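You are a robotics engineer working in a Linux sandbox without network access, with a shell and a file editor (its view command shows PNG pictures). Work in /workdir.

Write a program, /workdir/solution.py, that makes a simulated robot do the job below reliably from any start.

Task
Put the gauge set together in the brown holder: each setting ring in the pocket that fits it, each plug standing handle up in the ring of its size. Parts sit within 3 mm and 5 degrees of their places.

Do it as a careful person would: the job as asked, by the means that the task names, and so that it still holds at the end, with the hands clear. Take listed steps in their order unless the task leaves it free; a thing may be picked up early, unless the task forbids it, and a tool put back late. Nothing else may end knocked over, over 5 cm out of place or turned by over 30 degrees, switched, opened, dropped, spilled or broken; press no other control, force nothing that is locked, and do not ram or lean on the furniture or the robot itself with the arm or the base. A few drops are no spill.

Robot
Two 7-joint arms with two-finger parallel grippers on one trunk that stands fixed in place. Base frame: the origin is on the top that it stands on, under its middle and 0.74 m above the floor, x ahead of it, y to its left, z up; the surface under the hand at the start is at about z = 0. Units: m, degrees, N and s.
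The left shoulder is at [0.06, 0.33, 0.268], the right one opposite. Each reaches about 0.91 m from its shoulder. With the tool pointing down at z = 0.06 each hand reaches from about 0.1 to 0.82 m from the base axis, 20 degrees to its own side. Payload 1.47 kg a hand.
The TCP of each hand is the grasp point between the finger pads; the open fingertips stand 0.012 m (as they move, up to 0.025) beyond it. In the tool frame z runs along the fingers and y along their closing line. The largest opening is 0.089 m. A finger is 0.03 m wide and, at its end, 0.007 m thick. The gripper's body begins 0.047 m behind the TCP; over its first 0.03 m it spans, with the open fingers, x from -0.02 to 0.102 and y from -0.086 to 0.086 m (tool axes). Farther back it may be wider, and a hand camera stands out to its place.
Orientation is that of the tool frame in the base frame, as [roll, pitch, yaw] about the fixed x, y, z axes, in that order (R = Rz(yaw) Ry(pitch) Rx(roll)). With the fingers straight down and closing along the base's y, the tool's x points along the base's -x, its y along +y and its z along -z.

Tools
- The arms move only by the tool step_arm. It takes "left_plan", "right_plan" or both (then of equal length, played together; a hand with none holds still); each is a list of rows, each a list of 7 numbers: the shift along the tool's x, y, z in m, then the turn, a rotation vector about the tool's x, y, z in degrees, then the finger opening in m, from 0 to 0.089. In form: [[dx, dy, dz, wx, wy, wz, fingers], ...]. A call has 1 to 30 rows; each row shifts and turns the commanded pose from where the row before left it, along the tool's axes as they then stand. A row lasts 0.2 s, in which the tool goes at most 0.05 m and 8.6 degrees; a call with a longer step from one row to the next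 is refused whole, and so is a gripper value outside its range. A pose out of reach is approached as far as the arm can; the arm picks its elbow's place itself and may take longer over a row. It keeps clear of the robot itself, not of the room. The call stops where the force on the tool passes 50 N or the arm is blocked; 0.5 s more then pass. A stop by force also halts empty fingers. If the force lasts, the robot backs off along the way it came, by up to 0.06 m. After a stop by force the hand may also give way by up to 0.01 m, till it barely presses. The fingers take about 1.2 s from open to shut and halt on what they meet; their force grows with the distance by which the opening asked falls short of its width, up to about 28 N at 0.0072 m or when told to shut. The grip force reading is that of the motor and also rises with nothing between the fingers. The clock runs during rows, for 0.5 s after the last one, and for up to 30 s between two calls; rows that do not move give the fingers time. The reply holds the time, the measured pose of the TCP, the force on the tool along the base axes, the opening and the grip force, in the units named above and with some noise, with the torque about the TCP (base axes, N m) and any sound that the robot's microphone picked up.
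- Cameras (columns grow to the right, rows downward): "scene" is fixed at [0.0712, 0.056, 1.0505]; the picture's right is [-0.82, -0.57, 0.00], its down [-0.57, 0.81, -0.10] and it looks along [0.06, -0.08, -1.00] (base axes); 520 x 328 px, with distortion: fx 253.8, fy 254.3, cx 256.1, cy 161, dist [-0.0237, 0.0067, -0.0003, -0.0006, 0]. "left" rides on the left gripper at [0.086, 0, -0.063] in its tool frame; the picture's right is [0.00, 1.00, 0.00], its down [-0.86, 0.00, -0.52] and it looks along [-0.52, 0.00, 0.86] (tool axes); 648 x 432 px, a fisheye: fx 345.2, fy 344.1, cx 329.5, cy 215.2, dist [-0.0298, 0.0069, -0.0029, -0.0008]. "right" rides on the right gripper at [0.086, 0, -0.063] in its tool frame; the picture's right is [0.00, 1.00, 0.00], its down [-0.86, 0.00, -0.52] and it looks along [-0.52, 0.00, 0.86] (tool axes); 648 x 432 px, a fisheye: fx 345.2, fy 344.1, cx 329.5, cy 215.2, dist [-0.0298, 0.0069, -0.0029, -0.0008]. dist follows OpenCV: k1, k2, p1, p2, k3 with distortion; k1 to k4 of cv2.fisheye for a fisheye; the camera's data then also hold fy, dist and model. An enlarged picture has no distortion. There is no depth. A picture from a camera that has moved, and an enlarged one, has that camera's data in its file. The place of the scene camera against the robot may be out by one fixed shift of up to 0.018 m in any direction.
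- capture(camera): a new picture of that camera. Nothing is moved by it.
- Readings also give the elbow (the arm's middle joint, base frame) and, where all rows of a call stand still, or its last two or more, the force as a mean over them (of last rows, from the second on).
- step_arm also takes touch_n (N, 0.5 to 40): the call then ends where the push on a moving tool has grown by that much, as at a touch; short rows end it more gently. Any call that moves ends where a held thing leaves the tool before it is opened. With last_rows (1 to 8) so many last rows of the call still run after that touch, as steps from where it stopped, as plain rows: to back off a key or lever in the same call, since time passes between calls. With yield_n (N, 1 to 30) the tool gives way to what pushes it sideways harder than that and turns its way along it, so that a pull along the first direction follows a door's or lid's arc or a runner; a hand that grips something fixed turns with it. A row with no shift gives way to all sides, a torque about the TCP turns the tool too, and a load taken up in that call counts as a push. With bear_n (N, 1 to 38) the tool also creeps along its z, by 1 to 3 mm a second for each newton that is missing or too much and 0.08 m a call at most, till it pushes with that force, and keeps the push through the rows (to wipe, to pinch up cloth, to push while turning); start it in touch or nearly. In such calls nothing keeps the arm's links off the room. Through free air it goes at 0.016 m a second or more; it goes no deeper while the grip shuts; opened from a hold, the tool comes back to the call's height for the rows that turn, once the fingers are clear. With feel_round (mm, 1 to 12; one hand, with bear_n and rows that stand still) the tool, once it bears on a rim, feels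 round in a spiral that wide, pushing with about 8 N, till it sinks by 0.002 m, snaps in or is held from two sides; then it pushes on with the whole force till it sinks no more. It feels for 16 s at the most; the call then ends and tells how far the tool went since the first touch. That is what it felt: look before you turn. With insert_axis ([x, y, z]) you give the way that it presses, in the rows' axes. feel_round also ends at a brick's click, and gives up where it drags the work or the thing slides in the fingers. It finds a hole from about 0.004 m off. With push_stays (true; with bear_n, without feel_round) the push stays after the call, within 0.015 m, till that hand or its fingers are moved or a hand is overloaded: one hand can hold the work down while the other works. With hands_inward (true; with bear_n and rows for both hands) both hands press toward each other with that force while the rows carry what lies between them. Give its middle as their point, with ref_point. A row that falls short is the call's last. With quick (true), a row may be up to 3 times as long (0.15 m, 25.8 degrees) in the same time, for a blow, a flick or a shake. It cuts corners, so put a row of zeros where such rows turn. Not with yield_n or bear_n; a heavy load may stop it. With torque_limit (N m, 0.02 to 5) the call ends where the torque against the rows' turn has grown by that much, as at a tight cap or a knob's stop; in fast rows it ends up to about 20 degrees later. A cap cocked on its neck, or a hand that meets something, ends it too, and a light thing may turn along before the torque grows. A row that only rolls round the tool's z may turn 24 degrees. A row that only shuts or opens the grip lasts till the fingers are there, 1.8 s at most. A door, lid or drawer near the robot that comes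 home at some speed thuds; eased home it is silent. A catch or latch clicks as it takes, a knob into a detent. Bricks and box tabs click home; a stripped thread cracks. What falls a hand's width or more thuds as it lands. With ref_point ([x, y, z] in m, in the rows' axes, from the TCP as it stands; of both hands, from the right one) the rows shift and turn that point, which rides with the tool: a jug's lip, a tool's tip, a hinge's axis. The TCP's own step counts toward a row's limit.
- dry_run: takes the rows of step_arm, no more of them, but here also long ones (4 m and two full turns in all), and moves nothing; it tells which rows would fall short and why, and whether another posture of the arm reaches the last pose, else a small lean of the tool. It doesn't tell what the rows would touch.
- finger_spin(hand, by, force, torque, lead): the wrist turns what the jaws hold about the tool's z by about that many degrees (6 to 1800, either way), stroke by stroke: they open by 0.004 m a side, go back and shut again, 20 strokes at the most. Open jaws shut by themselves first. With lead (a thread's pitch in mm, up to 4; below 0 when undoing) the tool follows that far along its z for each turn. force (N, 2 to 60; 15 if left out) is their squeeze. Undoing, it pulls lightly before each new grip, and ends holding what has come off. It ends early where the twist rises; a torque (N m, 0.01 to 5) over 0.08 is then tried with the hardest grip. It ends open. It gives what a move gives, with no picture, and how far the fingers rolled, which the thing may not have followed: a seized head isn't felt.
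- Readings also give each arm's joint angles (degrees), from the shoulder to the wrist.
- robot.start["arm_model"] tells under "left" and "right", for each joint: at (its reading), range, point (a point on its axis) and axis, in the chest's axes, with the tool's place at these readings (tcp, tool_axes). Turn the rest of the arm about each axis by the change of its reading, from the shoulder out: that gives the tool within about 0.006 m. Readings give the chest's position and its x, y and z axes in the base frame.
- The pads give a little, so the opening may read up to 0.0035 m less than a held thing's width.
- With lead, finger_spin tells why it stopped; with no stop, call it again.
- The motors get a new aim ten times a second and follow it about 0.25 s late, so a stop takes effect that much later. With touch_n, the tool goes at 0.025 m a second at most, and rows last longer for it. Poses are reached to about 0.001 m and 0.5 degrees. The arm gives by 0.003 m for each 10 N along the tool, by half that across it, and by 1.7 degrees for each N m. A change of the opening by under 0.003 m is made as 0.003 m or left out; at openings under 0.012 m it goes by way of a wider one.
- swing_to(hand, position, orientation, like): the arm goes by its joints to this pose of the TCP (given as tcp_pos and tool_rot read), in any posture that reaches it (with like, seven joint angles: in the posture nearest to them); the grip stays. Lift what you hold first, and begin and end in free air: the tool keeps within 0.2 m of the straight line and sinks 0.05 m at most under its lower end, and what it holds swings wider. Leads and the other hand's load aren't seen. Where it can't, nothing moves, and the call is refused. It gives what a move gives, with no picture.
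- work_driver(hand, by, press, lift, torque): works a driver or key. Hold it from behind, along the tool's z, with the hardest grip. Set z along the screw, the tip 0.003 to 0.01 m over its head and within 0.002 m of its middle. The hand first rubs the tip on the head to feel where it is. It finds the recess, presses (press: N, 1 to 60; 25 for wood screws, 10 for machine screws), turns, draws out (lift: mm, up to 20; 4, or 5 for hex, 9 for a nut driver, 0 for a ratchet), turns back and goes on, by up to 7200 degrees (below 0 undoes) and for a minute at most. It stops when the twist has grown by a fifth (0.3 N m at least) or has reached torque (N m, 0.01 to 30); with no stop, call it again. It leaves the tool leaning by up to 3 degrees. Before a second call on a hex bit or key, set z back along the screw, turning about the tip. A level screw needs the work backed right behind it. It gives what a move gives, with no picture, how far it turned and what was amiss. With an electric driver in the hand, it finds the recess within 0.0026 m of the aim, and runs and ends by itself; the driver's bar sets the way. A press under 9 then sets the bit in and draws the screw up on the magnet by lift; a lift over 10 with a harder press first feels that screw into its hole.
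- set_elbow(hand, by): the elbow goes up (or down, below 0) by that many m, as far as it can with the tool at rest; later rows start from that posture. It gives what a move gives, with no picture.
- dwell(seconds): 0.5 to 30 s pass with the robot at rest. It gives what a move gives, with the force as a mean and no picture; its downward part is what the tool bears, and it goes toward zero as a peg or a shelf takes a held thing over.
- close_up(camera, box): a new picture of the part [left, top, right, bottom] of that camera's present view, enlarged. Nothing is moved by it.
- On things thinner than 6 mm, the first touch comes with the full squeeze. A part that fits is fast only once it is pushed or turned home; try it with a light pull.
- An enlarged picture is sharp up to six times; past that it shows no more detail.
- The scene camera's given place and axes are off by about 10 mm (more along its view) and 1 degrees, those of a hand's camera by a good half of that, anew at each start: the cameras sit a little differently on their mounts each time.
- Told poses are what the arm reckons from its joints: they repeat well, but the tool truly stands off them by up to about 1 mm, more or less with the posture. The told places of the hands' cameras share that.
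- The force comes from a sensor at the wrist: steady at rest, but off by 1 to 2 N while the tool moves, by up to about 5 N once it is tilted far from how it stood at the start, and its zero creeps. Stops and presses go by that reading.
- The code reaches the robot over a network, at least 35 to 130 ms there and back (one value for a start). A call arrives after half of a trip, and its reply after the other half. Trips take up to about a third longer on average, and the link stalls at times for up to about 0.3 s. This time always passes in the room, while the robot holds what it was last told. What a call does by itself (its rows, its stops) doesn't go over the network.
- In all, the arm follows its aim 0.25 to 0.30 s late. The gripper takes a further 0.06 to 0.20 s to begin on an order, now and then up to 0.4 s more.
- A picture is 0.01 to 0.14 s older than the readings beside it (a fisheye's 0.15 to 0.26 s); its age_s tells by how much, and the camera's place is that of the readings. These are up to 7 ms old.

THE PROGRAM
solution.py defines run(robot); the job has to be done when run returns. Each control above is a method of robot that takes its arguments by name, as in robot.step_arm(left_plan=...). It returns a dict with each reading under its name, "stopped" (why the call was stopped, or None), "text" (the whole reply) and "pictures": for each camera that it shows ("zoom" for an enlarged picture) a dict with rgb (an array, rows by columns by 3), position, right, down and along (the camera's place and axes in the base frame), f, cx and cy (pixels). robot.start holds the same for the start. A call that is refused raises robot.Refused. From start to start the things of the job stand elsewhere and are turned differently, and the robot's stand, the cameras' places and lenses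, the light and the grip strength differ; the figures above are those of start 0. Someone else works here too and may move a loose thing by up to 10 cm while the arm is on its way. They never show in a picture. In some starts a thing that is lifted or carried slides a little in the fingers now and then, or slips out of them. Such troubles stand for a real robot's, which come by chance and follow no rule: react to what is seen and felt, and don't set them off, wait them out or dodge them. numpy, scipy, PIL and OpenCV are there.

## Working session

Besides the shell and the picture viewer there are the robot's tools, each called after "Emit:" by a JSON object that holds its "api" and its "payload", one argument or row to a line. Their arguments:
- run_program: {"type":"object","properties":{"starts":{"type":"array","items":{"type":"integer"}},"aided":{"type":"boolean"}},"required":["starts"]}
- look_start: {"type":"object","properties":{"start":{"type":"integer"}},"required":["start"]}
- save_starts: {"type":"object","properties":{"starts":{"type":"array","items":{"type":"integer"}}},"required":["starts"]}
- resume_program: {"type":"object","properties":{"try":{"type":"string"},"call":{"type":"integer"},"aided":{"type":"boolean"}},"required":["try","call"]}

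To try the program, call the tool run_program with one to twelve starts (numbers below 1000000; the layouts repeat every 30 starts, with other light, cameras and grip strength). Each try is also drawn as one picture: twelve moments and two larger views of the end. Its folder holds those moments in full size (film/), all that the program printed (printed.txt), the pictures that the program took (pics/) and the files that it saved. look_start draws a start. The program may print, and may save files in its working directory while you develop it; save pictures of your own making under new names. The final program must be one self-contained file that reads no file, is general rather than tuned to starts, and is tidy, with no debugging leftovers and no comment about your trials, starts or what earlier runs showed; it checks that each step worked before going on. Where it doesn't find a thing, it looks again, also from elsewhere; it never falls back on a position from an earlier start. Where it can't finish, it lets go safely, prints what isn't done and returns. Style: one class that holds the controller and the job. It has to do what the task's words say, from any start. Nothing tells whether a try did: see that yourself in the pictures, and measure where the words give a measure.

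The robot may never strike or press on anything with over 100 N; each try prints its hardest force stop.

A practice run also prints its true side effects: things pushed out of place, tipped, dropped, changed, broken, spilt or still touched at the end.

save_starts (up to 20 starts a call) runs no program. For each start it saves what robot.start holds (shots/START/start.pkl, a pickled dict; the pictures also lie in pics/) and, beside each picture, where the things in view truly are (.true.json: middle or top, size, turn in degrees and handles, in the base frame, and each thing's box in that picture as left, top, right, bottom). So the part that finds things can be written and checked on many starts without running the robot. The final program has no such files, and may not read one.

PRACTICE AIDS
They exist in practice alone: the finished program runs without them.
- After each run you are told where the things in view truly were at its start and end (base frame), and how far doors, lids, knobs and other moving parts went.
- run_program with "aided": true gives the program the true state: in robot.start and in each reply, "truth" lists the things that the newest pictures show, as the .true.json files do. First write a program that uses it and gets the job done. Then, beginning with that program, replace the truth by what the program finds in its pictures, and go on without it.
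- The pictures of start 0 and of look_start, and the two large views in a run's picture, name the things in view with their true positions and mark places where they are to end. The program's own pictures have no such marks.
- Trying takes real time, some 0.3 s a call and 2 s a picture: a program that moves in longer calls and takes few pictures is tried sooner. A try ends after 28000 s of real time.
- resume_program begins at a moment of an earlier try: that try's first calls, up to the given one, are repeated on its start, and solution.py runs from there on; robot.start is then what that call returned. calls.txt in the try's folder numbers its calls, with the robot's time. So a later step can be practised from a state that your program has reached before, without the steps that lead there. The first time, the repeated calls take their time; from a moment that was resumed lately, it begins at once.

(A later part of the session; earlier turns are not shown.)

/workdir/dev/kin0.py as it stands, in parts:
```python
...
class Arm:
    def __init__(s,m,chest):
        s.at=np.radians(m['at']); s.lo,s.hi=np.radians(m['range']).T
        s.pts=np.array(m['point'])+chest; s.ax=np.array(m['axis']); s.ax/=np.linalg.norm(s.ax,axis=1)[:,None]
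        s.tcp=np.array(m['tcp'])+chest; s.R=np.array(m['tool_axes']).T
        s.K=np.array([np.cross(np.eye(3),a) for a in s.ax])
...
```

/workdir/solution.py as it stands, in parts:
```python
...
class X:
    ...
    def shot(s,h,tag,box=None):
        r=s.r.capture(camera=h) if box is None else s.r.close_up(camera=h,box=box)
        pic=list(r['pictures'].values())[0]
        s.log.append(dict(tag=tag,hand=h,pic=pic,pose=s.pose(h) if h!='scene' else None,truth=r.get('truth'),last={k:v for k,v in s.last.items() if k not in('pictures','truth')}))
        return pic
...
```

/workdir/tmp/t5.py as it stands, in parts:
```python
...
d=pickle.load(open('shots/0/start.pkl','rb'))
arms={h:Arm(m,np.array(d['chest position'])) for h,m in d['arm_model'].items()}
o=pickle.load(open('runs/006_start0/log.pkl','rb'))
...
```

View /workdir/tmp/a.png

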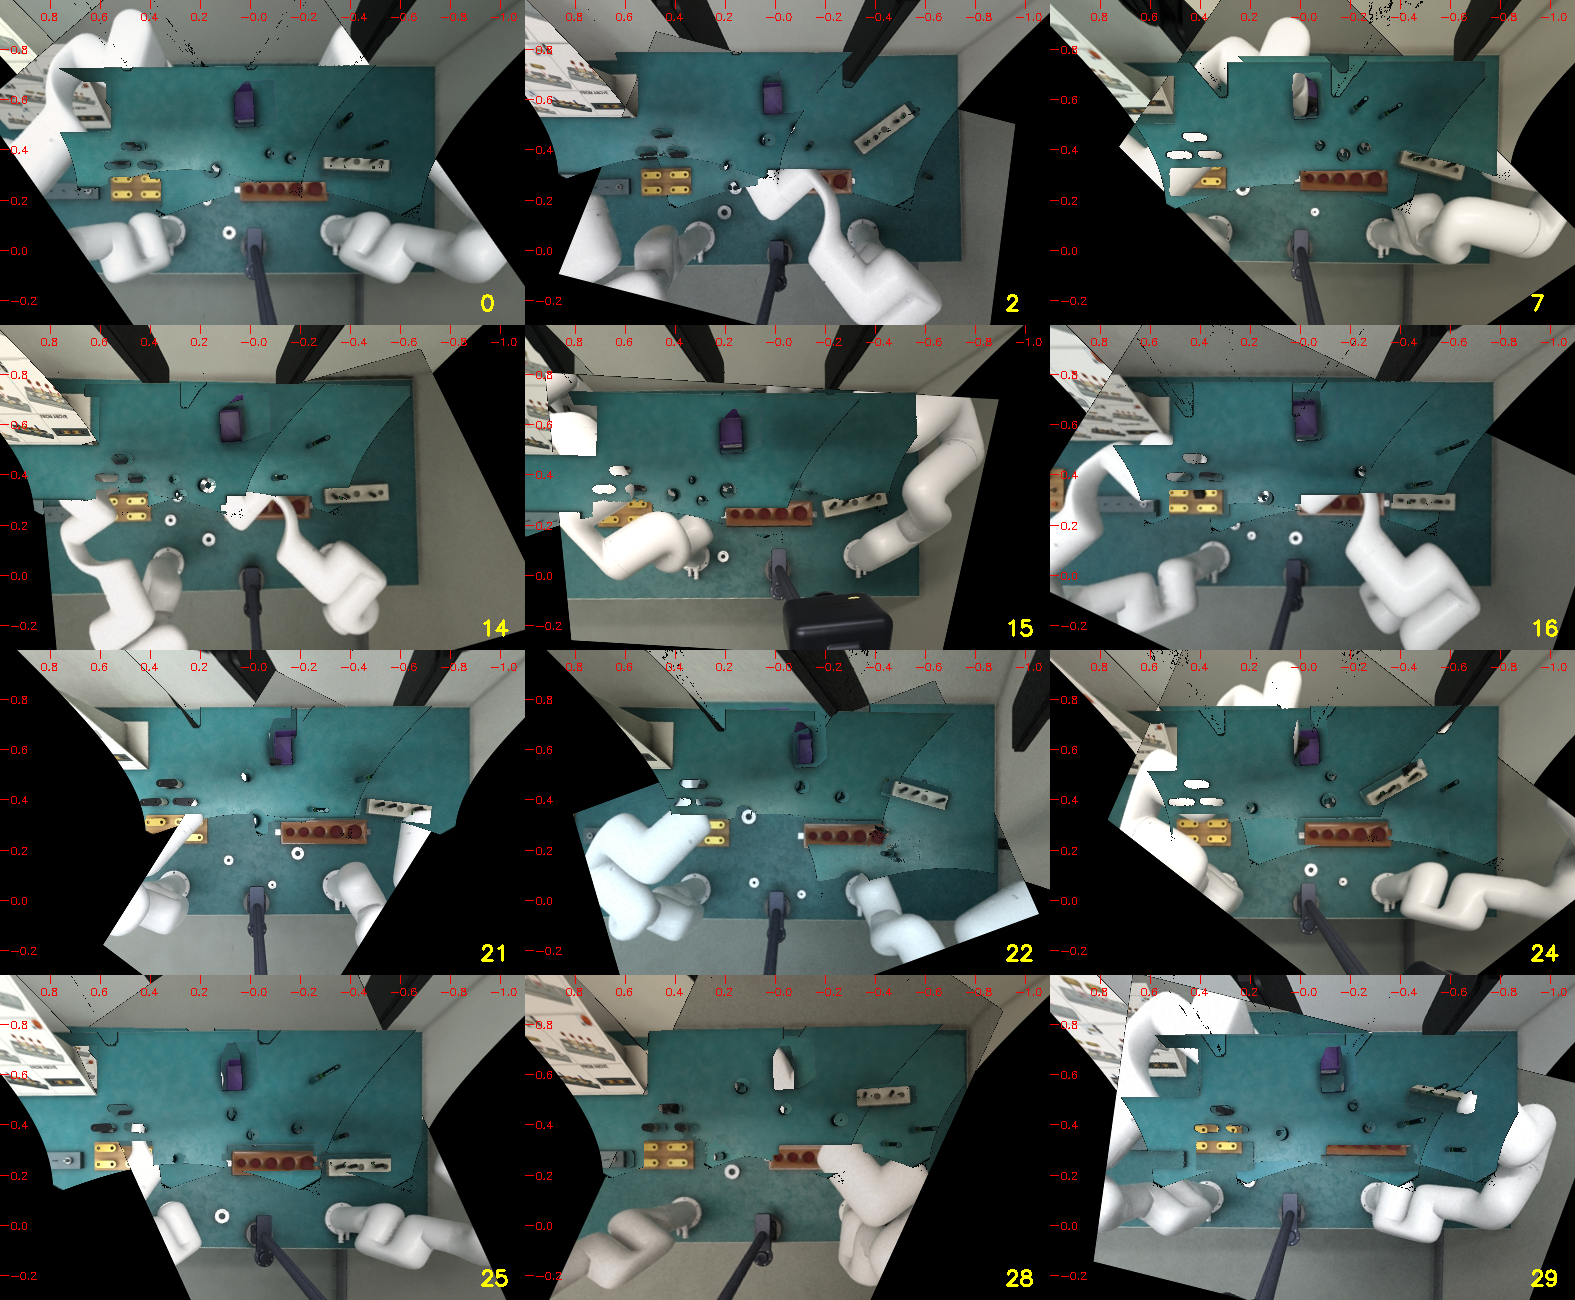

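```bash
cd /workdir; cat > dev/p1_head.py <<'E'
"""Assemble the gauge set: every ring into its pocket, every plug into its ring.

The hand cameras survey the table and are calibrated on the holder's pockets. Each part is
then measured from close by, picked up, measured again in the fingers, felt into its place
and checked there. Lengths are in metres and angles in radians unless stated otherwise.
"""
from types import SimpleNamespace as Record

import cv2
import numpy as np
from scipy import ndimage
from scipy.optimize import least_squares, linear_sum_assignment
from scipy.spatial.transform import Rotation

HANDS = ("right", "left")
SIDE = {"left": 1.0, "right": -1.0}
UP = np.array([0.0, 0.0, 1.0])

# The gauge set, smallest size first. A part's pose is the middle of its foot and its axes.
BORES = (0.008, 0.012, 0.016, 0.020, 0.025)
RING_DIAMETERS = (0.032, 0.038, 0.044, 0.050, 0.056)
RING_HEIGHT = 0.018
RING_STRIPE = (0.0054, 0.0126)
PLUG_HEIGHT = 0.070
PLUG_SHOULDER = 0.025
PLUG_BAND = (0.032, 0.036)
HANDLE_FLATS = 0.014
HANDLE_CORNER = HANDLE_FLATS / np.sqrt(3)
HOLDER_TOP = 0.018
POCKET_FLOOR = 0.012
STAND_FLOOR = 0.008
STAND_TOP = 0.024

OPEN = 0.089
CARRY_HEIGHT = 0.10     # a carried part's foot passes over everything on the table
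SWING_HEIGHT = 0.14     # lowest point of hand and load where a joint move begins or ends
CLUTTER_HEIGHT = 0.06   # assumed wherever the bare table has not been seen

# Table map: cell centres, indexed [x, y].
CELL = 0.005
MAP_X = np.arange(-0.15, 0.9, CELL)
MAP_Y = np.arange(-1.0, 0.9, CELL)

# Spheres [x, y, z, radius] that stand for the hand in clearance checks, in tool axes.
HAND_SPHERES = np.array([
    [0, 0.03, 0.005, 0.027], [0, -0.03, 0.005, 0.027], [0, 0.048, -0.04, 0.029],
    [0, -0.048, -0.04, 0.029], [0, 0.03, -0.09, 0.026], [0, -0.03, -0.09, 0.026],
    [0.086, 0, -0.065, 0.012], [0, 0, -0.15, 0.048], [0, 0, -0.2, 0.048], [0, 0, -0.25, 0.04]])
# Capsules (end, end, radius) that stand for the camera mast.
MAST = (((0, 0, 0), (0, 0, 0.05), 0.048), ((0, 0, 0.11), (0.04, 0, 0.11), 0.008),
        ((0, 0, 0.12), (-0.08, 0, 0.8), 0.018))


def unit(v):
    return v / np.linalg.norm(v, axis=-1, keepdims=True)


def turn(rotvec):
    return Rotation.from_rotvec(rotvec).as_matrix()


def rotvec_of(matrix):
    return Rotation.from_matrix(matrix).as_rotvec()


def align(a, b):
    """Smallest rotation that takes the unit vector a to the unit vector b."""
    axis = np.cross(a, b)
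    sine = np.linalg.norm(axis, axis=-1, keepdims=True)
    return turn(axis / (sine + 1e-12) * np.arctan2(sine, np.sum(a * b, axis=-1, keepdims=True)))


def tilt_of(axes):
    """Angle in degrees between a part's axis and the vertical."""
    return np.degrees(np.arccos(np.clip(axes[2, 2], -1, 1)))


def tool_axes(yaw, pitch=0.0):
    """Fingers down and camera towards -x, pitched (camera up) and yawed, both in degrees."""
    return Rotation.from_euler("ZY", [yaw, pitch], degrees=True).as_matrix() * [-1, 1, -1]


def fingertip(opening):
    """How far the fingertips stand beyond the TCP; their linkage pushes them out as they shut."""
    return np.sqrt(0.055 ** 2 - (opening / 2 - 0.009) ** 2) - 0.030


def segment_distance(points, a, b):
    span = b - a
    share = np.sum((points - a) * span, axis=-1) / (np.sum(span * span, axis=-1) + 1e-12)
    return np.linalg.norm(points - a - np.clip(share, 0, 1)[..., None] * span, axis=-1)


def circle(count, start=0.0):
    angles = start + np.linspace(0, 2 * np.pi, count, endpoint=False)
    return np.stack([np.cos(angles), np.sin(angles), np.zeros(count)], axis=1)


def project(view, points):
    """Pixels at which a view shows points of the base frame."""
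    q = (points - view.origin) @ view.axes
    off_axis = np.hypot(q[..., 0], q[..., 1]) + 1e-12
    angle = np.arctan2(off_axis, q[..., 2])
    if view.dist is None:
        radius = np.tan(np.minimum(angle, 1.5))
    else:
        radius = angle * np.polyval(view.dist, np.minimum(angle, 1.3) ** 2)
    return q[..., :2] * (radius / off_axis)[..., None] * view.focal + view.centre


def rays(view, pixels):
    """Unit directions of pixels, in the camera's own axes."""
    q = (np.asarray(pixels, float) - view.centre) / view.focal
    radius = np.linalg.norm(q, axis=-1, keepdims=True) + 1e-12
    angle = np.arctan(radius)
    if view.dist is not None:
        for _ in range(8):
            angle = radius / np.polyval(view.dist, angle ** 2)
    return np.concatenate([q * np.sin(angle) / radius, np.cos(angle)], axis=-1)


def meet_level(view, directions, height):
    """Points where rays of a view meet a horizontal plane."""
    d = directions @ view.axes.T
    return view.origin + d * ((height - view.origin[2]) / np.minimum(d[..., 2], -1e-6))[..., None]


def sample(image, pixels):
    """Values of a float image at pixels; nan outside it."""
    flat = pixels.reshape(-1, 2)
    values = ndimage.map_coordinates(image, [flat[:, 1], flat[:, 0]], order=1, cval=np.nan)
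    return values.reshape(pixels.shape[:-1])


def feature(view, name):
    """A single-channel image of the view that brings out one material; nan behind the fingers."""
    if name not in view.features:
        r, g, b = cv2.split(cv2.GaussianBlur(view.rgb.astype(np.float32), (0, 0), 0.7))
        image = {
            "steel": lambda: np.log(np.minimum(np.minimum(r, g), b) + 12),
            "light": lambda: np.log(g + 12),
            "green": lambda: (g - np.maximum(r, b)) / (g + 12),
            "felt": lambda: (r - 2 * g + np.minimum(b, r * 0.6)) / (r + g + b + 20) * (r > b),
            "table": lambda: (np.minimum(g, b) - r) / (np.maximum(g, b) + 12),
        }[name]()
        view.features[name] = np.where(view.hidden, np.nan, image).astype(np.float32)
    return view.features[name]


def level_grid(xs, ys, height):
    return np.stack(np.broadcast_arrays(xs[:, None], ys[None, :], height), axis=-1)


def find_steps(image, pixels, normals, reach):
    """Offset and size of the strongest rise of an image along each normal, within reach pixels."""
    offsets = np.arange(-np.ceil(reach) - 2, np.ceil(reach) + 2.1, 0.5)
    profile = sample(image, pixels[:, None] + offsets[:, None] * normals[:, None])
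    visible = np.isfinite(profile).all(axis=1)
    rise = np.nan_to_num(profile[:, 6:] - profile[:, :-6])
    offsets = offsets[3:-3]
    best = np.clip((rise * (1 - 0.3 * (offsets / offsets[-1]) ** 2)).argmax(axis=1), 1, len(offsets) - 2)
    before, peak, after = (rise[np.arange(len(best)), best + k] for k in (-1, 0, 1))
    shift = np.clip(0.5 * (before - after) / np.minimum(before - 2 * peak + after, -1e-6), -1, 1)
    return offsets[best] + 0.5 * shift, np.where(visible, peak, np.nan)
E
cat > dev/p2_motion.py <<'E'


class GaugeSetJob:
    """Controller and job. A step that fails raises RuntimeError, and the job recovers from it."""

    def __init__(self, robot):
        self.robot = robot
        self.state = robot.start
        self.opening = dict.fromkeys(HANDS, OPEN)
        self.aim = {hand: self.pose(hand) for hand in HANDS}
        self.load = dict.fromkeys(HANDS)
        self.arms = {hand: self.arm_model(hand) for hand in HANDS}
        self.mount = {hand: np.zeros(6) for hand in HANDS}
        self.camera = {}
        for hand in HANDS:
            view = self.make_view(hand, robot.start["pictures"][hand])
            position, axes = view.tool
            self.camera[hand] = Record(offset=(view.origin - position) @ axes,
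                                       along=view.axes[:, 2] @ axes, wide=view)
        self.bare = np.zeros((len(MAP_X), len(MAP_Y)), bool)
        self.table = Record(front=0.68, right=-0.56)
        self.pockets = {}
        self.parts = [Record(kind=kind, size=size, pose=None, done=False)
                      for kind in ("ring", "plug") for size in range(len(BORES))]

    # Kinematics

    def pose(self, hand):
        axes = Rotation.from_euler("xyz", self.state[f"{hand}_tool_rot"], degrees=True)
        return np.array(self.state[f"{hand}_tcp_pos"], float), axes.as_matrix()

    def joints(self, hand):
        return np.radians(self.state[f"{hand}_joint angles"])

    def arm_model(self, hand):
        model = self.state["arm_model"][hand]
        chest = np.array(self.state["chest position"])
        axes = unit(np.array(model["axis"]))
        low, high = np.radians(model["range"]).T
        return Record(at=np.radians(model["at"]), low=low, high=high, axes=axes,
                      points=chest + model["point"], tcp=chest + model["tcp"],
                      tool=np.array(model["tool_axes"]).T,
                      skew=np.array([np.cross(np.eye(3), axis) for axis in axes]))

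    def forward(self, hand, q):
        """TCP, tool axes, joint points and joint axes for a batch of postures."""
        arm = self.arms[hand]
        rotation, shift = np.tile(np.eye(3), (len(q), 1, 1)), np.zeros((len(q), 3))
        points, axes = np.empty((2, len(q), 7, 3))
        for i, skew in enumerate(arm.skew):
            points[:, i] = rotation @ arm.points[i] + shift
            axes[:, i] = rotation @ arm.axes[i]
            angle = (q[:, i] - arm.at[i])[:, None, None]
            rotation = rotation @ (np.eye(3) + np.sin(angle) * skew + (1 - np.cos(angle)) * (skew @ skew))
            shift = points[:, i] - rotation @ arm.points[i]
        return rotation @ arm.tcp + shift, rotation @ arm.tool, points, axes

    def inverse(self, hand, positions, axes, seeds, steps=30):
        """Postures near the seeds that reach a batch of poses, and which of them do reach."""
        arm, q = self.arms[hand], seeds
        for step in range(steps + 1):
            tcp, tool, points, joint_axes = self.forward(hand, q)
            error = np.hstack([positions - tcp, 0.25 * rotvec_of(axes @ tool.transpose(0, 2, 1))])
            miss = np.linalg.norm(error, axis=1)
            if step == steps or miss.max() < 3e-4:
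                return q, miss < 1e-3
            jacobian = np.concatenate([np.cross(joint_axes, tcp[:, None] - points), 0.25 * joint_axes], 2)
            pull = (jacobian @ error[..., None])[..., 0]
            jacobian[((q < arm.low + 0.03) & (pull < 0)) | ((q > arm.high - 0.03) & (pull > 0))] = 0
            normal = jacobian.transpose(0, 2, 1) @ jacobian + 2e-4 * np.eye(6)
            change = (jacobian @ np.linalg.solve(normal, error[..., None]))[..., 0]
            change *= np.minimum(1, 0.4 / (np.abs(change).max(axis=1, keepdims=True) + 1e-9))
            q = np.clip(q + change, arm.low + 0.02, arm.high - 0.02)

    def clearances(self, hand, q):
        """Gaps of a batch of postures to the robot itself, to the walls and to the table."""
        tcp, tool, points, axes = self.forward(hand, q)
        shoulder, upper, elbow, wrist = (points[:, None, i] for i in (0, 2, 3, 4))
        forearm = wrist + SIDE[hand] * axes[:, None, 4] * np.array([0, 0.08, 0.16])[:, None]
        centres = np.concatenate([tcp[:, None] + HAND_SPHERES[:, :3] @ tool.transpose(0, 2, 1), forearm], 1)
        radii = np.r_[HAND_SPHERES[:, 3], 0.055, 0.045, 0.045]
        housing = 0.04 * axes[:, None, 1]
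        capsules = [(shoulder * [1, 1, 0], shoulder - 0.1 * UP, 0.074), (shoulder - 0.1 * UP, shoulder, 0.063),
                    (shoulder - housing, shoulder + housing, 0.053),
                    (shoulder, shoulder + 0.6 * (upper - shoulder), 0.05)]
        capsules += [(np.array(a), np.array(b), radius) for a, b, radius in MAST]
        other = HANDS[1 - HANDS.index(hand)]
        other_tcp, _, other_points, _ = self.forward(other, self.joints(other)[None])
        chain = [other_points[0, 0] * [1, 1, 0], *other_points[0, [0, 3, 4, 6]], other_tcp[0]]
        capsules += [(a, b, 0.075) for a, b in zip(chain, chain[1:])]
        robot = np.min([segment_distance(centres, a, b) - radii - radius for a, b, radius in capsules], (0, 2))
        outline = np.concatenate([centres, elbow], axis=1)
        margin = np.r_[np.maximum(radii, 0.04), 0.075]
        walls = np.minimum(self.table.front - outline[..., 0], outline[..., 1] - self.table.right) - margin
        return robot, walls.min(axis=1), (outline[..., 2] - margin).min(axis=1)

    def posture_cost(self, hand, q):
        """Low for postures with the elbow up, the joints off their ends and room all round."""
        arm = self.arms[hand]
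        robot, walls, _ = self.clearances(hand, q)
        points = self.forward(hand, q)[2]
        elbow, wrist = points[:, 3] - points[:, 0], points[:, 4] - points[:, 0]
        swivel = np.sum(elbow * unit(np.cross(wrist, UP)), axis=1)
        slack = np.minimum(q - arm.low, arm.high - q) / np.radians([35, 20, 35, 12, 12, 20, 50])
        cost = (swivel / 0.14) ** 2 + 1.5 * (np.abs(q[:, 4]) > 1.6) + 2 * (np.abs(q[:, 2]) > 1.6)
        cost += 2 * np.sum(np.clip(1 - slack, 0, 1) ** 2, axis=1)
        cost += 3 * np.clip(1 - q[:, 3] / 0.7, 0, 1) + 10 * np.clip(-elbow[:, 2] / 0.1, 0, None)
        cost += 5 * np.clip(1 - robot / 0.02, 0, None) ** 2 + 5 * np.clip(1 - walls / 0.04, 0, None) ** 2
        return np.where((robot > -0.012) & (walls > -0.01), cost, np.inf)

    def rank(self, hand, options, moving=True):
        """Options (pose, hover, cost) that the hand can take, cheapest first, each with its posture."""
        if not options:
            return []
        seeds = np.array([[swivel, -0.4, -swivel, 2.3, roll * np.sign(spin), -1.1 if roll else 1.1, spin]
                          for swivel in (0, 0.5, -0.5, 1.1, -1.1) for spin in (-1.8, 1.8)
                          for roll in (0, 2.8, -2.8)])
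        index = np.repeat(np.arange(len(options)), len(seeds))
        positions, axes = (np.array([option.pose[k] for option in options])[index] for k in (0, 1))
        hovers = np.array([option.hover for option in options])[index]
        q = np.tile(seeds, (len(options), 1))
        reach = positions - self.arms[hand].points[0]
        q[:, 0] -= SIDE[hand] * np.arctan2(reach[:, 1], reach[:, 0])
        q, reached = self.inverse(hand, positions, axes, q)
        if not reached.any():
            return []
        q, index = q[reached], index[reached]
        above, reached = self.inverse(hand, hovers[reached], axes[reached], q, steps=12)
        cost = np.maximum(self.posture_cost(hand, q), self.posture_cost(hand, above))
        cost += np.array([option.cost for option in options])[index]
        if moving:
            cost += 0.15 * np.linalg.norm(above - self.joints(hand), axis=1)
        ranked = {}
        for i in np.argsort(cost):
            family = (index[i], round(above[i, 4] / np.pi))
            if reached[i] and np.isfinite(cost[i]) and family not in ranked:
                ranked[family] = Record(**{**vars(options[index[i]]), "hand": hand,
                                           "cost": cost[i], "posture": above[i]})
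        return list(ranked.values())

    # Motion

    def rows(self, hand, poses, step=0.04, degrees=8.0):
        """Plan rows that take the commanded pose through the given poses in straight lines."""
        rows, (position, axes) = [], self.aim[hand]
        for goal, goal_axes in poses:
            rotvec = rotvec_of(axes.T @ goal_axes)
            count = int(max(np.linalg.norm(goal - position) / step, np.degrees(np.linalg.norm(rotvec)) / degrees)) + 1
            for i in range(count):
                shift = (goal - position) @ axes @ turn(rotvec * i / count)
                rows.append((np.r_[shift, np.degrees(rotvec)] / count).tolist() + [self.opening[hand]])
            position, axes = goal, goal_axes
        return rows

    def still(self, hand, count=1):
        return [[0.0] * 6 + [self.opening[hand]]] * count

    def take_reply(self, hand, reply, aim):
        """Store the readings; the aim stands for the commanded pose while the tool is close to it."""
        self.state = reply
        position, axes = self.pose(hand)
        near = np.linalg.norm(aim[0] - position) < 0.002
        aligned = np.linalg.norm(rotvec_of(aim[1].T @ axes)) < 0.015
        self.aim[hand] = (aim[0] if near else position, aim[1] if aligned else axes)
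        return reply["stopped"]

    def move(self, hand, *poses, step=0.04, **options):
        """Go through the poses; returns why the hand was stopped, or None."""
        rows = self.rows(hand, poses, step) + ([] if options else self.still(hand))
        for first in range(0, len(rows), 30):
            reply = self.robot.step_arm(**{f"{hand}_plan": rows[first:first + 30]}, **options)
            if self.take_reply(hand, reply, poses[-1]):
                return reply["stopped"]
        return None

    def go(self, hand, *poses, step=0.04):
        """A move through free air, which has to arrive."""
        stopped = self.move(hand, *poses, step=step)
        if stopped or np.linalg.norm(self.pose(hand)[0] - poses[-1][0]) > 0.006:
            raise RuntimeError(f"the {hand} hand did not arrive: {stopped or 'out of reach'}")

    def set_fingers(self, hand, opening):
        self.opening[hand] = float(np.clip(opening, 0, OPEN))
        reply = self.robot.step_arm(**{f"{hand}_plan": self.still(hand, 2)})
        self.take_reply(hand, reply, self.aim[hand])
        return reply[f"{hand}_width"]

    def dry_run(self, hand, poses, step=0.06, degrees=25.0):
        rows = self.rows(hand, poses, step, degrees)
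        if len(rows) > 30:
            return self.dry_run(hand, poses, step * 1.5, degrees * 1.5)
        return self.robot.dry_run(**{f"{hand}_plan": rows})["text"]

    def in_reach(self, hand, *poses):
        return "fall short" not in self.dry_run(hand, poses)

    def has_posture(self, hand, pose):
        """Whether the robot knows any posture for a pose, whatever the way there."""
        return "no clear posture" not in self.dry_run(hand, [pose], 1.0, 180.0)

    def lowest_point(self, hand, axes):
        """How far the hand and its load reach below the TCP at an orientation."""
        points = self.hand_points(self.state[f"{hand}_width"])
        if self.load[hand]:
            points = np.vstack([points, self.load[hand].grip[0]])
        return -(points @ axes[2]).min()

    def rise(self, hand, height):
        """Lift until the lowest point of hand and load is at a height; give way where the robot is in the way."""
        position, axes = self.aim[hand]
        lift = height + self.lowest_point(hand, axes) - position[2]
        if lift < 0.004:
            return
        first = (position + min(lift, 0.03) * UP, axes)
        away = unit((position - self.arms[hand].points[0]) * [1, 1, 0])
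        for drift in (np.zeros(3), -axes[:, 2] * [1, 1, 0], 0.6 * away, np.array([0.6, 0, 0])):
            goal = (first[0] + max(lift - 0.03, 0) * (UP + drift), axes)
            if self.in_reach(hand, first, goal):
                break
        self.go(hand, first, goal, step=0.025)

    def swing(self, hand, pose, posture):
        orientation = Rotation.from_matrix(pose[1]).as_euler("xyz", degrees=True)
        try:
            reply = self.robot.swing_to(hand=hand, position=pose[0].tolist(), orientation=orientation.tolist(),
                                        like=np.degrees(posture).tolist())
        except self.robot.Refused:
            return False
        if self.take_reply(hand, reply, pose):
            raise RuntimeError(f"the {hand} hand was stopped on its way: {reply['stopped']}")
        return True

    def swing_is_clear(self, hand, posture):
        """Whether turning the joints evenly to a posture keeps off the robot, the walls and the things."""
        robot, walls, table = self.clearances(hand, np.linspace(self.joints(hand), posture, 16))
        return (robot.min() > min(robot[0], robot[-1], 0.01) - 0.008
                and walls.min() > min(walls[0], walls[-1], 0.03) - 0.01
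                and table.min() > min(table[0], table[-1]) - 0.025)

    def travel(self, hand, pose, posture):
        """Swing to a pose high over the table, by way of a raised arm if the direct way is not clear."""
        self.rise(hand, SWING_HEIGHT)
        for wrist in (self.joints(hand)[4:], posture[4:]):
            if self.swing_is_clear(hand, posture) and self.swing(hand, pose, posture):
                return True
            raised = np.r_[0.45, -0.1, 0.0, 1.8, wrist]
            tcp, tool = self.forward(hand, raised[None])[:2]
            self.swing(hand, (tcp[0], tool[0]), raised)
        return self.swing(hand, pose, posture)

    def visit(self, hand, options, tries=6):
        """Go to the hover point of the best option from which the hand gets on to its pose."""
        for option in self.rank(hand, options)[:tries]:
            if self.travel(hand, (option.hover, option.pose[1]), option.posture):
                if option.hover is option.pose[0]:
                    return True
                if self.in_reach(hand, option.pose):
                    self.go(hand, option.pose)
                    return True
        return False

    def park(self, hand):
        """Take the hand high up to its own side, out of the other one's way."""
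        position = np.array([0.32, 0.41 * SIDE[hand], 0.47])
        if np.linalg.norm(self.pose(hand)[0] - position) > 0.02:
            self.visit(hand, [Record(pose=(position, tool_axes(yaw)), hover=position, cost=0)
                              for yaw in (150, 180, 210)])

    def make_way_for(self, hand):
        self.park(HANDS[1 - HANDS.index(hand)])

    def hand_points(self, opening):
        """Points on the outside of the fingers, gripper body, camera and wrist, in tool axes."""
        tip, half = fingertip(opening), opening / 2
        fingers = [[x, side * (half + y), tip - z] for x in (-0.015, 0, 0.015) for side in (-1, 1)
                   for y, z in ((0.001, 0), (0.008, 0), (0.016, 0.02), (0.03, 0.045))]
        body = [[x, y, -0.047] for x in (-0.02, 0.02) for y in (-0.07, -0.035, 0, 0.035, 0.07)]
        camera = [[x, y, z] for x in (0.07, 0.102) for y in (-0.02, 0.02) for z in (-0.047, -0.08)]
        wrist = [0.048 * circle(8) - z * UP for z in (0.1, 0.15, 0.2, 0.25)]
        return np.vstack([fingers, body, camera, *wrist])

    # Pictures

    def make_view(self, hand, picture):
        left, _, right = np.linalg.svd(np.array([picture[k] for k in ("right", "down", "along")]).T)
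        fisheye = picture.get("model") == "fisheye"
        view = Record(hand=hand, rgb=picture["rgb"], features={}, tool=self.pose(hand),
                      told=(np.array(picture["position"], float), left @ right),
                      focal=np.array([picture["f"], picture.get("fy", picture["f"])]),
                      centre=np.array([picture["cx"], picture["cy"]]),
                      dist=np.r_[np.array(picture["dist"])[::-1], 1] if fisheye else None)
        self.apply_mount(view, self.mount[hand])
        view.hidden = self.finger_mask(view) if fisheye else np.zeros(view.rgb.shape[:2], bool)
        return view

    @staticmethod
    def apply_mount(view, mount):
        """Correct the told camera pose by a shift and a turn in the camera's own axes."""
        view.origin = view.told[0] + view.told[1] @ mount[:3]
        view.axes = view.told[1] @ turn(mount[3:])

    def finger_mask(self, view):
        """Pixels of a whole picture that show the fingers or lie outside the lens's circle."""
        width = self.state[f"{view.hand}_width"]
        mask = (cv2.dilate(view.rgb.max(axis=2), np.ones((5, 5))) < 4).astype(np.uint8)
        for side in (-1, 1):
            corners = np.array([[x, side * (width / 2 + y), fingertip(width) - z] for x in (-0.02, 0.02)
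                                for y, z in ((-0.006, -0.006), (0.016, -0.006), (-0.006, 0.08), (0.045, 0.07))])
            outline = project(view, view.tool[0] + corners @ view.tool[1].T)
            cv2.fillConvexPoly(mask, cv2.convexHull(outline.astype(np.int32)), 1)
        return cv2.dilate(mask, np.ones((9, 9))) > 0

    def picture(self, hand):
        return self.make_view(hand, self.robot.capture(camera=hand)["pictures"][hand])

    def close_up(self, hand, points):
        """An enlarged picture that takes in the given points of the base frame."""
        wide = self.camera[hand].wide
        position, axes = self.pose(hand)
        self.apply_mount(wide, self.mount[hand])
        pixels = project(wide, wide.tool[0] + (points - position) @ axes @ wide.tool[1].T)
        size = np.array(wide.rgb.shape[1::-1])
        half = np.clip(np.ptp(pixels, axis=0).max() / 2 + 6, 54, size[1] / 2)
        middle = np.clip((pixels.min(axis=0) + pixels.max(axis=0)) / 2, half, size - half)
        box = np.r_[middle - half, middle + half].astype(int).tolist()
        return self.make_view(hand, self.robot.close_up(camera=hand, box=box)["pictures"]["zoom"])

    def aim_camera(self, hand, target, distance, yaws, pitch, costs=None):
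        """Bring the camera to a distance from a point, looking at it, at one of the yaws."""
        camera, options = self.camera[hand], []
        for i, yaw in enumerate(yaws):
            axes = tool_axes(yaw, pitch)
            position = target - axes @ (camera.offset + distance * camera.along)
            lift = SWING_HEIGHT + self.lowest_point(hand, axes) - position[2]
            options.append(Record(pose=(position, axes), hover=position + lift * UP if lift > 0 else position,
                                  cost=0 if costs is None else costs[i]))
        if not self.visit(hand, options, tries=4):
            return False
        self.set_fingers(hand, OPEN)
        return True

    def map_table(self, view):
        """Add the bare table that a view shows to the map, and take the walls to stand at its edges."""
        grid = level_grid(MAP_X, MAP_Y, 0.0)
        colour = np.nan_to_num(sample(feature(view, "table"), project(view, grid)))
        steep = np.linalg.norm(grid[..., :2] - view.origin[:2], axis=-1) < 2 * view.origin[2]
        colour *= steep
        if (colour > 0.2).any():
            self.bare |= colour > max(0.2, 0.5 * np.median(colour[colour > 0.2]))
        wide = ndimage.binary_opening(self.bare, np.ones((9, 9)))
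        if wide.any():
            self.table.front = max(self.table.front, MAP_X[wide.any(axis=1)].max() - 0.01)
            self.table.right = min(self.table.right, MAP_Y[wide.any(axis=0)].min() + 0.01)

    def scan(self, hand, offset=0.0):
        """Overlapping pictures of the hand's half of the table, from places shifted by an offset."""
        self.make_way_for(hand)
        views = []
        for y in ((-0.40, -0.10) if hand == "right" else (0.20,)):
            for x, pitch in ((0.22, 3), (0.46, 36)):
                target = np.array([x + offset, y + abs(offset), 0.0])
                if self.aim_camera(hand, target, 0.40 - abs(offset), (165, 180, 195), pitch, (0.5, 0, 0.5)):
                    views.append(self.picture(hand))
                    self.map_table(views[-1])
        return views

    # The holder

    @staticmethod
    def felt_patches(view):
        """Middle and radius of each round patch of red felt in a view."""
        cell = 0.001
        xs, ys = (np.arange(c - 0.45, c + 0.45, cell) for c in view.origin[:2])
        felt = np.nan_to_num(sample(feature(view, "felt"), project(view, level_grid(xs, ys, HOLDER_TOP))))
        mask = ndimage.binary_opening(ndimage.gaussian_filter(felt, 1.0) > 0.17, np.ones((5, 5)))
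        patches = []
        for contour in cv2.findContours(mask.astype(np.uint8), cv2.RETR_EXTERNAL, cv2.CHAIN_APPROX_NONE)[0]:
            (j, i), radius = cv2.minEnclosingCircle(contour)
            if 0.012 < radius * cell < 0.034 and cv2.contourArea(contour) > 0.65 * np.pi * radius ** 2:
                patches.append(np.array([xs[0] + i * cell, ys[0] + j * cell, radius * cell]))
        return patches

    def find_pockets(self, views):
        """Rough middles and radii of the pockets, smallest first, from the view that shows them best."""
        best, least = None, 0.004
        for view in views:
            patches = np.array(sorted(self.felt_patches(view), key=lambda patch: patch[2]))
            if len(patches) == len(BORES):
                misfit = np.abs(patches[:, 2] - np.array(RING_DIAMETERS) / 2).max()
                if misfit < least:
                    best, least = patches, misfit
        return best

    @staticmethod
    def pocket_rim(view, middle, radius, reach):
        """Rays to a pocket's rim near a guess, with the middle that they give; None if it isn't seen."""
        outward = circle(72)
        middle = np.r_[middle[:2], HOLDER_TOP]
        for reach in (reach, 0.0015):
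            pixels = project(view, middle + radius * outward)
            normals = project(view, middle + (radius + reach) * outward) - pixels
            span = np.median(np.linalg.norm(normals, axis=1))
            offsets, rise = find_steps(feature(view, "light"), pixels, unit(normals), min(span, 30))
            seen = rise > 0.1
            if seen.mean() < 0.45:
                return None
            directions = rays(view, (pixels + offsets[:, None] * unit(normals))[seen])
            points = meet_level(view, directions, HOLDER_TOP)[:, :2]
            fit = least_squares(lambda c: np.linalg.norm(points - c[:2], axis=1) - c[2], np.r_[middle[:2], radius],
                                loss="cauchy", f_scale=0.0003, x_scale=0.001)
            middle[:2] = fit.x[:2]
        good = np.abs(fit.fun) < 0.0006
        if good.sum() < 0.45 * len(outward) or abs(fit.x[2] - radius) > 0.003:
            return None
        return Record(rays=directions[good], middle=middle, share=good.sum() / len(outward))

    def calibrate(self, hand, rough):
        """Look at the pockets from all round; fit their places and the camera's mounting together."""
        self.make_way_for(hand)
        nearest = np.argsort(np.linalg.norm(rough[:, :2] - [0.3, 0.15 * SIDE[hand]], axis=1))
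        target = np.r_[rough[nearest[:4], :2].mean(axis=0), HOLDER_TOP]
        sightings = []
        for yaw, pitch in ((0, 0), (80, 25), (180, -5), (280, 25), (330, 20), (130, 0), (230, 0), (30, 10)):
            if len({id(s.view) for s in sightings}) >= 5:
                break
            if not self.aim_camera(hand, target, 0.24, (yaw - 20, yaw, yaw + 20), pitch, (0.3, 0, 0.3)):
                continue
            view = self.picture(hand)
            for patch in self.felt_patches(view):
                distance = np.linalg.norm(rough[:, :2] - patch[:2], axis=1)
                size = distance.argmin()
                rim = self.pocket_rim(view, patch, RING_DIAMETERS[size] / 2, 0.005)
                if distance[size] < 0.026 and rim and rim.share > 0.7:
                    sightings.append(Record(view=view, size=size, rays=rim.rays[::2]))
        if len({id(s.view) for s in sightings}) < 3:
            raise RuntimeError(f"the {hand} camera sees too little of the holder")

        def residuals(x):
            pockets, errors = x[6:].reshape(-1, 3), []
            for sighting in sightings:
                self.apply_mount(sighting.view, x[:6])
                points = meet_level(sighting.view, sighting.rays, HOLDER_TOP)
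                pocket = pockets[sighting.size]
                errors.append(np.linalg.norm(points[:, :2] - pocket[:2], axis=1) - pocket[2])
            return np.concatenate(errors + [0.1 * x[:6], 0.01 * (pockets - rough).ravel()])

        fit = least_squares(residuals, np.r_[np.zeros(6), rough.ravel()], loss="soft_l1", f_scale=0.0005, x_scale=0.01)
        if np.median(np.abs(fit.fun)) > 0.001:
            raise RuntimeError(f"the {hand} camera's pictures of the holder disagree")
        self.mount[hand] = fit.x[:6]
        self.pockets[hand] = fit.x[6:].reshape(-1, 3)
        return fit
E
cat > dev/collect.py <<'E'


import pickle, time
class Spy:
    def __init__(s,robot): s.r=robot; s.start=robot.start; s.Refused=robot.Refused; s.truth={}; s.note(robot.start); s.n=0
    def note(s,r):
        for t in r.get('truth') or []:
            s.truth[(t['name'],tuple(t['centre']))]=t
    def __getattr__(s,name):
        f=getattr(s.r,name)
        def g(**k):
            s.n+=1
            try: r=f(**k)
            except s.Refused as e:
                print(s.n,'REFUSED',name,str(e)[:200],np.round(k.get('position',0),3),np.round(k.get('like',0))); raise
            s.note(r)
            if name=='swing_to':
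                h=k['hand']; print(s.n,'swing',h,r['time'],np.round(k['position'],3),'err',np.round((np.array(r[h+'_tcp_pos'])-k['position'])*1000,1),np.round(k['like']).astype(int),np.round(np.array(r[h+'_joint angles'])-k['like']).astype(int),r['stopped'])
            return r
        return g
def run(robot):
    spy=Spy(robot); j=GaugeSetJob(spy); log={}
    t=time.time()
    try:
        views=j.scan('right'); log['survey']=views
        print(j.table)
        rough=j.find_pockets(views); print(rough)
        for h in HANDS:
            if h=='left': views+=j.scan('left')
            fit=j.calibrate(h,rough); print(h,'MOUNT',np.round(j.mount[h][:3]*1000,1),np.round(np.degrees(j.mount[h][3:]),2),'mad',np.median(abs(fit.fun))*1000,len(fit.fun)); print(np.round(j.pockets[h]*1000,1).tolist())
            if h=='right':
                log['id']=[]
                plugs=[x for x in spy.truth.values() if 'plug' in x['name']]
                for p in plugs:
                    c=np.array(p['centre']); yaws=np.arange(0,360,20)
                    if j.aim_camera(h,c,0.21,yaws,-18):
                        log['id'].append((p,j.close_up(h,c+np.array([[0,0,-0.04],[0,0,0.04]])+0.02*circle(8)[:,None])if 0 else j.close_up(h,(c+np.array([[0,0,-0.035],[0,0,0.035]])+0.02*circle(8)[:,None]).reshape(-1,3))))
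        for v in views: j.apply_mount(v,j.mount[v.hand])
    finally:
        for v in log.get('survey',[]): v.features={}
        log.update(truth=list(spy.truth.values()),mount=j.mount,pockets=j.pockets,bare=j.bare,table=j.table)
        pickle.dump(log,open('log.pkl','wb'))
        print('real',time.time()-t)
E
cat dev/p1_head.py dev/p2_motion.py dev/collect.py > solution.py; python3 -c "import solution"
```

```text
(no output)
```

Emit:
{"api": "run_program", "payload": {
  "starts": [15,27],
  "aided": true
}}

```text
start 15: the program ran to its end; ended at 97 s after 85 calls; force stops 0; side effects: none; picture: runs/008_start15/film.png
truly, at the start (base frame, m): setting ring middle [0.38, 0.33, 0.009], turned 148.0 degrees; setting plug middle [0.254, -0.259, 0.043], turned -78.0 degrees; setting ring middle [0.3, 0.295, 0.009], turned 92.0 degrees; setting plug middle [0.275, -0.357, 0.043], turned -78.0 degrees; setting ring middle [0.058, 0.213, 0.009], turned 60.0 degrees; setting plug middle [0.244, -0.214, 0.043], turned -78.0 degrees; setting ring middle [0.322, 0.407, 0.009], turned -117.0 degrees; setting plug middle [0.358, -0.075, 0.035], turned 74.0 degrees; setting ring middle [0.34, 0.194, 0.009], turned -81.0 degrees; setting plug middle [0.315, -0.135, 0.035], turned 88.0 degrees; stock tub middle [0.55, 0.175, 0.03], turned -87.0 degrees; inner link middle [0.34, 0.55, 0.015], turned -94.0 degrees; inner link middle [0.41, 0.61, 0.015], turned -88.0 degrees; outer plate middle [0.265, 0.549, 0.022], turned -90.0 degrees; inner link middle [0.34, 0.67, 0.015], turned -87.0 degrees; outer plate middle [0.205, 0.549, 0.022], turned -90.0 degrees
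truly, at the end (base frame, m): setting ring middle [0.38, 0.33, 0.009], turned 148.0 degrees; setting plug middle [0.254, -0.259, 0.043], turned -78.0 degrees; setting ring middle [0.3, 0.295, 0.009], turned 92.0 degrees; setting plug middle [0.275, -0.357, 0.043], turned -78.0 degrees; setting ring middle [0.058, 0.213, 0.009], turned 60.0 degrees; setting plug middle [0.244, -0.214, 0.043], turned -78.0 degrees; setting ring middle [0.322, 0.407, 0.009], turned -117.0 degrees; setting plug middle [0.358, -0.075, 0.035], turned 74.0 degrees; setting ring middle [0.34, 0.194, 0.009], turned -81.0 degrees; setting plug middle [0.315, -0.135, 0.035], turned 88.0 degrees; stock tub middle [0.55, 0.175, 0.03], turned -87.0 degrees; gauge stand middle [0.264, -0.308, 0.012], turned -78.0 degrees
.9 [0.184 0.008 0.16 ] err [0.  0.1 0.1] [  71  -16   -1  145    0   51 -110] [0 0 0 0 0 0 0] None
17 swing right 28.0 [0.217 0.032 0.163] err [ 0.  -0.2  0.1] [121  12 -50 118  -4  76 151] [-6 -1  6  0 -2  0  1] None
20 swing right 31.9 [0.273 0.007 0.156] err [-0.2 -0.8 -0.2] [ 84  -7 -28 136   1  53  56] [-1  0  1  0  0  0  0] None
23 swing right 36.7 [ 0.227 -0.017  0.163] err [ 0.5 -0.2 -0.3] [ 59 -28  -4 161  30  32 -68] [0 0 0 0 0 0 0] None
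26 swing right 39.5 [0.233 0.002 0.165] err [-0.1  0.4  0.3] [  64  -12  -11  141   22   55 -110] [-1  0  1  0  0  0  0] None
right MOUNT [ 0.9 -3.2 72.9] [-0.31 -0.67  0.58] mad 0.10316662818076264 863
[[225.4, 114.9, 11.3], [225.2, 77.0, 13.4], [225.0, 35.0, 15.5], [224.8, -11.3, 17.5], [224.6, -61.7, 19.6]]
29 swing right 43.1 [ 0.244 -0.202  0.156] err [-0.5 -0.4 -0. ] [ 49 -37  -1 161 -16  69 -44] [-1  0  1  0  1  0  0] None
36 swing right 47.9 [ 0.286 -0.3    0.156] err [ 0.1 -0.4 -0. ] [ 23 -39  -1 162 -17  67 -50] [0 0 0 0 0 0 0] None
43 swing right 52.7 [ 0.234 -0.157  0.156] err [-0.2  0.3 -0.3] [ 49 -30   6 156 -11  67 -40] [0 0 0 0 0 0 0] None
50 swing right 57.6 [ 0.329 -0.024  0.156] err [ 0.6  0.3 -0. ] [ 41  -1  16 130 -18  60 -53] [0 0 0 0 0 0 0] None
57 swing right 62.1 [ 0.305 -0.078  0.156] err [-0.1 -0.5  0.1] [ 38  -8  15 137 -12  64 -40] [0 0 0 0 0 0 0] None
64 swing right 67.4 [ 0.32 -0.41  0.47] err [-0.4  0.1  0.1] [-13 -32  -2 105  -1 107 -15] [1 0 0 0 0 0 0] None
65 swing left 69.0 [0.325 0.199 0.285] err [-0.1  0.4 -0.2] [ 21 -39   5 142   2  74  24] [0 0 0 0 0 0 0] None
68 swing left 71.6 [0.393 0.199 0.296] err [-0.3 -0.4 -0.2] [ 33 -49  -3 157 -29  43  47] [-1  0  1  0  2  0 -1] None
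71 swing left 76.6 [0.184 0.072 0.16 ] err [ 0.1  0.3 -0.2] [  66  -33   -2  158   -1   54 -115] [ 0  0 -1  0  0  0  0] None
74 swing left 79.6 [0.225 0.097 0.163] err [ 0.3  0.  -0.3] [ 48 -46  -6 171  24  44 -73] [ 1  0 -1  0  0  0  0] None
77 swing left 84.0 [0.271 0.07  0.156] err [-0.2 -0.4 -0.3] [ 49 -18  -1 147   4  54  46] [-3  0  3  0  1  0 -1] None
80 swing left 88.1 [0.218 0.045 0.163] err [-0.   0.3  0. ] [ 22  -8  46 134  -8  73 151] [ 0  0 -1  0  0  0  0] None
83 swing left 95.8 [0.235 0.07  0.164] err [-0.3 -0.4  0.1] [  91  -17  -41  141    2   68 -139] [-4  1  4  0  1  0 -1] None
left MOUNT [ -0.6  -4.1 110. ] [-0.31 -0.61  0.05] mad 0.09682889442967027 732
[[223.6, 122.0, 9.0], [223.1, 91.7, 10.7], [222.5, 58.0, 12.3], [221.8, 21.1, 14.0], [223.4, -95.0, 27.7]]
real 65.50573825836182

start 27: the program ran to its end; ended at 99 s after 85 calls; force stops 0; side effects: none; picture: runs/008_start27/film.png
truly, at the start (base frame, m): setting ring middle [0.331, 0.099, 0.009], turned -37.0 degrees; setting plug middle [0.33, -0.371, 0.043], turned -92.0 degrees; setting ring middle [0.138, -0.015, 0.009], turned -50.0 degrees; setting plug middle [0.327, -0.471, 0.043], turned -92.0 degrees; setting ring middle [0.401, -0.185, 0.009], turned -126.0 degrees; setting plug middle [0.332, -0.325, 0.043], turned -92.0 degrees; setting ring middle [0.323, 0.168, 0.009], turned 100.0 degrees; setting plug middle [0.508, -0.275, 0.035], turned -97.0 degrees; setting ring middle [0.365, -0.023, 0.009], turned 178.0 degrees; setting plug middle [0.152, -0.375, 0.035], turned 2.0 degrees; stock tub middle [0.55, 0.025, 0.03], turned -87.0 degrees; gauge stand middle [0.328, -0.421, 0.012], turned -92.0 degrees; inner link middle [0.34, 0.4, 0.015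], turned -94.0 degrees; outer plate middle [0.265, 0.399, 0.022], turned -90.0 degrees
truly, at the end (base frame, m): setting ring middle [0.331, 0.099, 0.009], turned -37.0 degrees; setting plug middle [0.33, -0.371, 0.043], turned -92.0 degrees; setting ring middle [0.138, -0.015, 0.009], turned -50.0 degrees; setting plug middle [0.327, -0.471, 0.043], turned -92.0 degrees; setting ring middle [0.401, -0.185, 0.009], turned -126.0 degrees; setting plug middle [0.332, -0.325, 0.043], turned -92.0 degrees; setting ring middle [0.323, 0.168, 0.009], turned 100.0 degrees; setting plug middle [0.508, -0.275, 0.035], turned -97.0 degrees; setting ring middle [0.365, -0.023, 0.009], turned 178.0 degrees; setting plug middle [0.152, -0.375, 0.035], turned 2.0 degrees; stock tub middle [0.55, 0.025, 0.03], turned -87.0 degrees; gauge stand middle [0.328, -0.421, 0.012], turned -92.0 degrees
1  0.2 -0.1] [  60  -48   -3  167   -2   61 -121] [0 0 0 0 0 0 0] None
17 swing right 27.6 [ 0.221 -0.11   0.163] err [ 0.1 -0.3 -0. ] [ 47 -18  17 145 -10  73 148] [-4  0  4  0  1  0 -1] None
20 swing right 31.8 [ 0.275 -0.134  0.156] err [-0.   0.2 -0.1] [ 38 -28   2 155   5  57  37] [-1  0  1  0  1  0  0] None
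23 swing right 36.4 [ 0.228 -0.16   0.163] err [-0.1 -0.   0.1] [ 18 -57   7 173  35  63 -94] [-1  0  1  0  1  1 -1] None
26 swing right 39.1 [ 0.235 -0.142  0.165] err [ 0.4 -0.4  0. ] [  25  -32    7  157   23   68 -130] [0 0 0 0 0 0 0] None
right MOUNT [ 1.5 -0.6 74. ] [0.03 0.05 0.15] mad 0.12311644017634626 872
[[225.7, -29.5, 11.4], [225.5, -68.0, 13.6], [225.3, -110.9, 15.7], [225.1, -158.1, 17.8], [224.8, -209.4, 19.9]]
29 swing right 42.8 [ 0.319 -0.314  0.156] err [ 0.1 -0.1  0.1] [ 22 -38  -5 162 -24  60 -69] [0 0 0 0 0 0 0] None
36 swing right 47.6 [ 0.336 -0.414  0.156] err [ 0.  -0.2 -0.4] [  2 -30  -6 158 -25  57 -69] [0 0 0 0 0 0 0] None
43 swing right 52.5 [ 0.321 -0.268  0.156] err [-0.   0.5  0.5] [ 31 -32  -4 159 -22  61 -61] [-1  0  1  0  0  0  0] None
50 swing right 57.6 [ 0.479 -0.225  0.156] err [ 0.6 -0.3 -0.1] [ 39  -3 -17 135 -25  49 -82] [-3  0  3  0  0  0  0] None
57 swing right 63.2 [ 0.206 -0.355  0.156] err [ 0.1 -0.4 -0.4] [ -2 -52   2 167  -5  81 -19] [0 0 0 0 0 0 0] None
64 swing right 68.7 [ 0.32 -0.41  0.47] err [-0.1 -0.5 -0.2] [-13 -32  -2 105  -1 107 -16] [0 0 0 0 0 0 0] None
65 swing left 71.0 [0.326 0.2   0.285] err [ 0.2 -0.4  0.4] [ 21 -39   5 142   2  74  24] [0 0 0 0 0 0 0] None
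68 swing left 73.5 [0.394 0.2   0.297] err [ 0.2 -0.5 -0.3] [ 33 -49  -4 157 -29  43  46] [-2  0  2  0  2 -1 -1] None
71 swing left 78.5 [ 0.186 -0.07   0.16 ] err [-0.1  0.2 -0.2] [  64   -4    8  134    1   51 -108] [0 0 0 0 0 0 0] None
74 swing left 81.4 [ 0.228 -0.046  0.163] err [ 0.1  0.3 -0.4] [ 64 -16  -2 152  32  28 -65] [-2  0  2  0  1  0 -1] None
77 swing left 85.8 [ 0.275 -0.071  0.156] err [-0.1  0.1  0.1] [ 68   4  -9 124   6  54  56] [-6  0  6  0  0  0  0] None
80 swing left 89.9 [ 0.22  -0.096  0.163] err [ 0.2  0.4 -0.2] [ 93  20 -21 103  -5  81 154] [-4  0  4  0 -1  0  1] None
83 swing left 97.6 [ 0.237 -0.072  0.165] err [-0.5 -0.2 -0.3] [  41    9   19  117   13   68 -137] [-1  0  1  0  0  0  0] None
left MOUNT [ 4.6 -1.3 56.4] [-0.28 -0.72 -0.11] mad 0.09894475904754022 722
[[225.1, -7.4, 12.2], [225.0, -48.7, 14.5], [225.0, -94.5, 16.8], [224.9, -145.0, 19.0], [224.5, -239.0, 27.8]]
real 66.21438670158386
```

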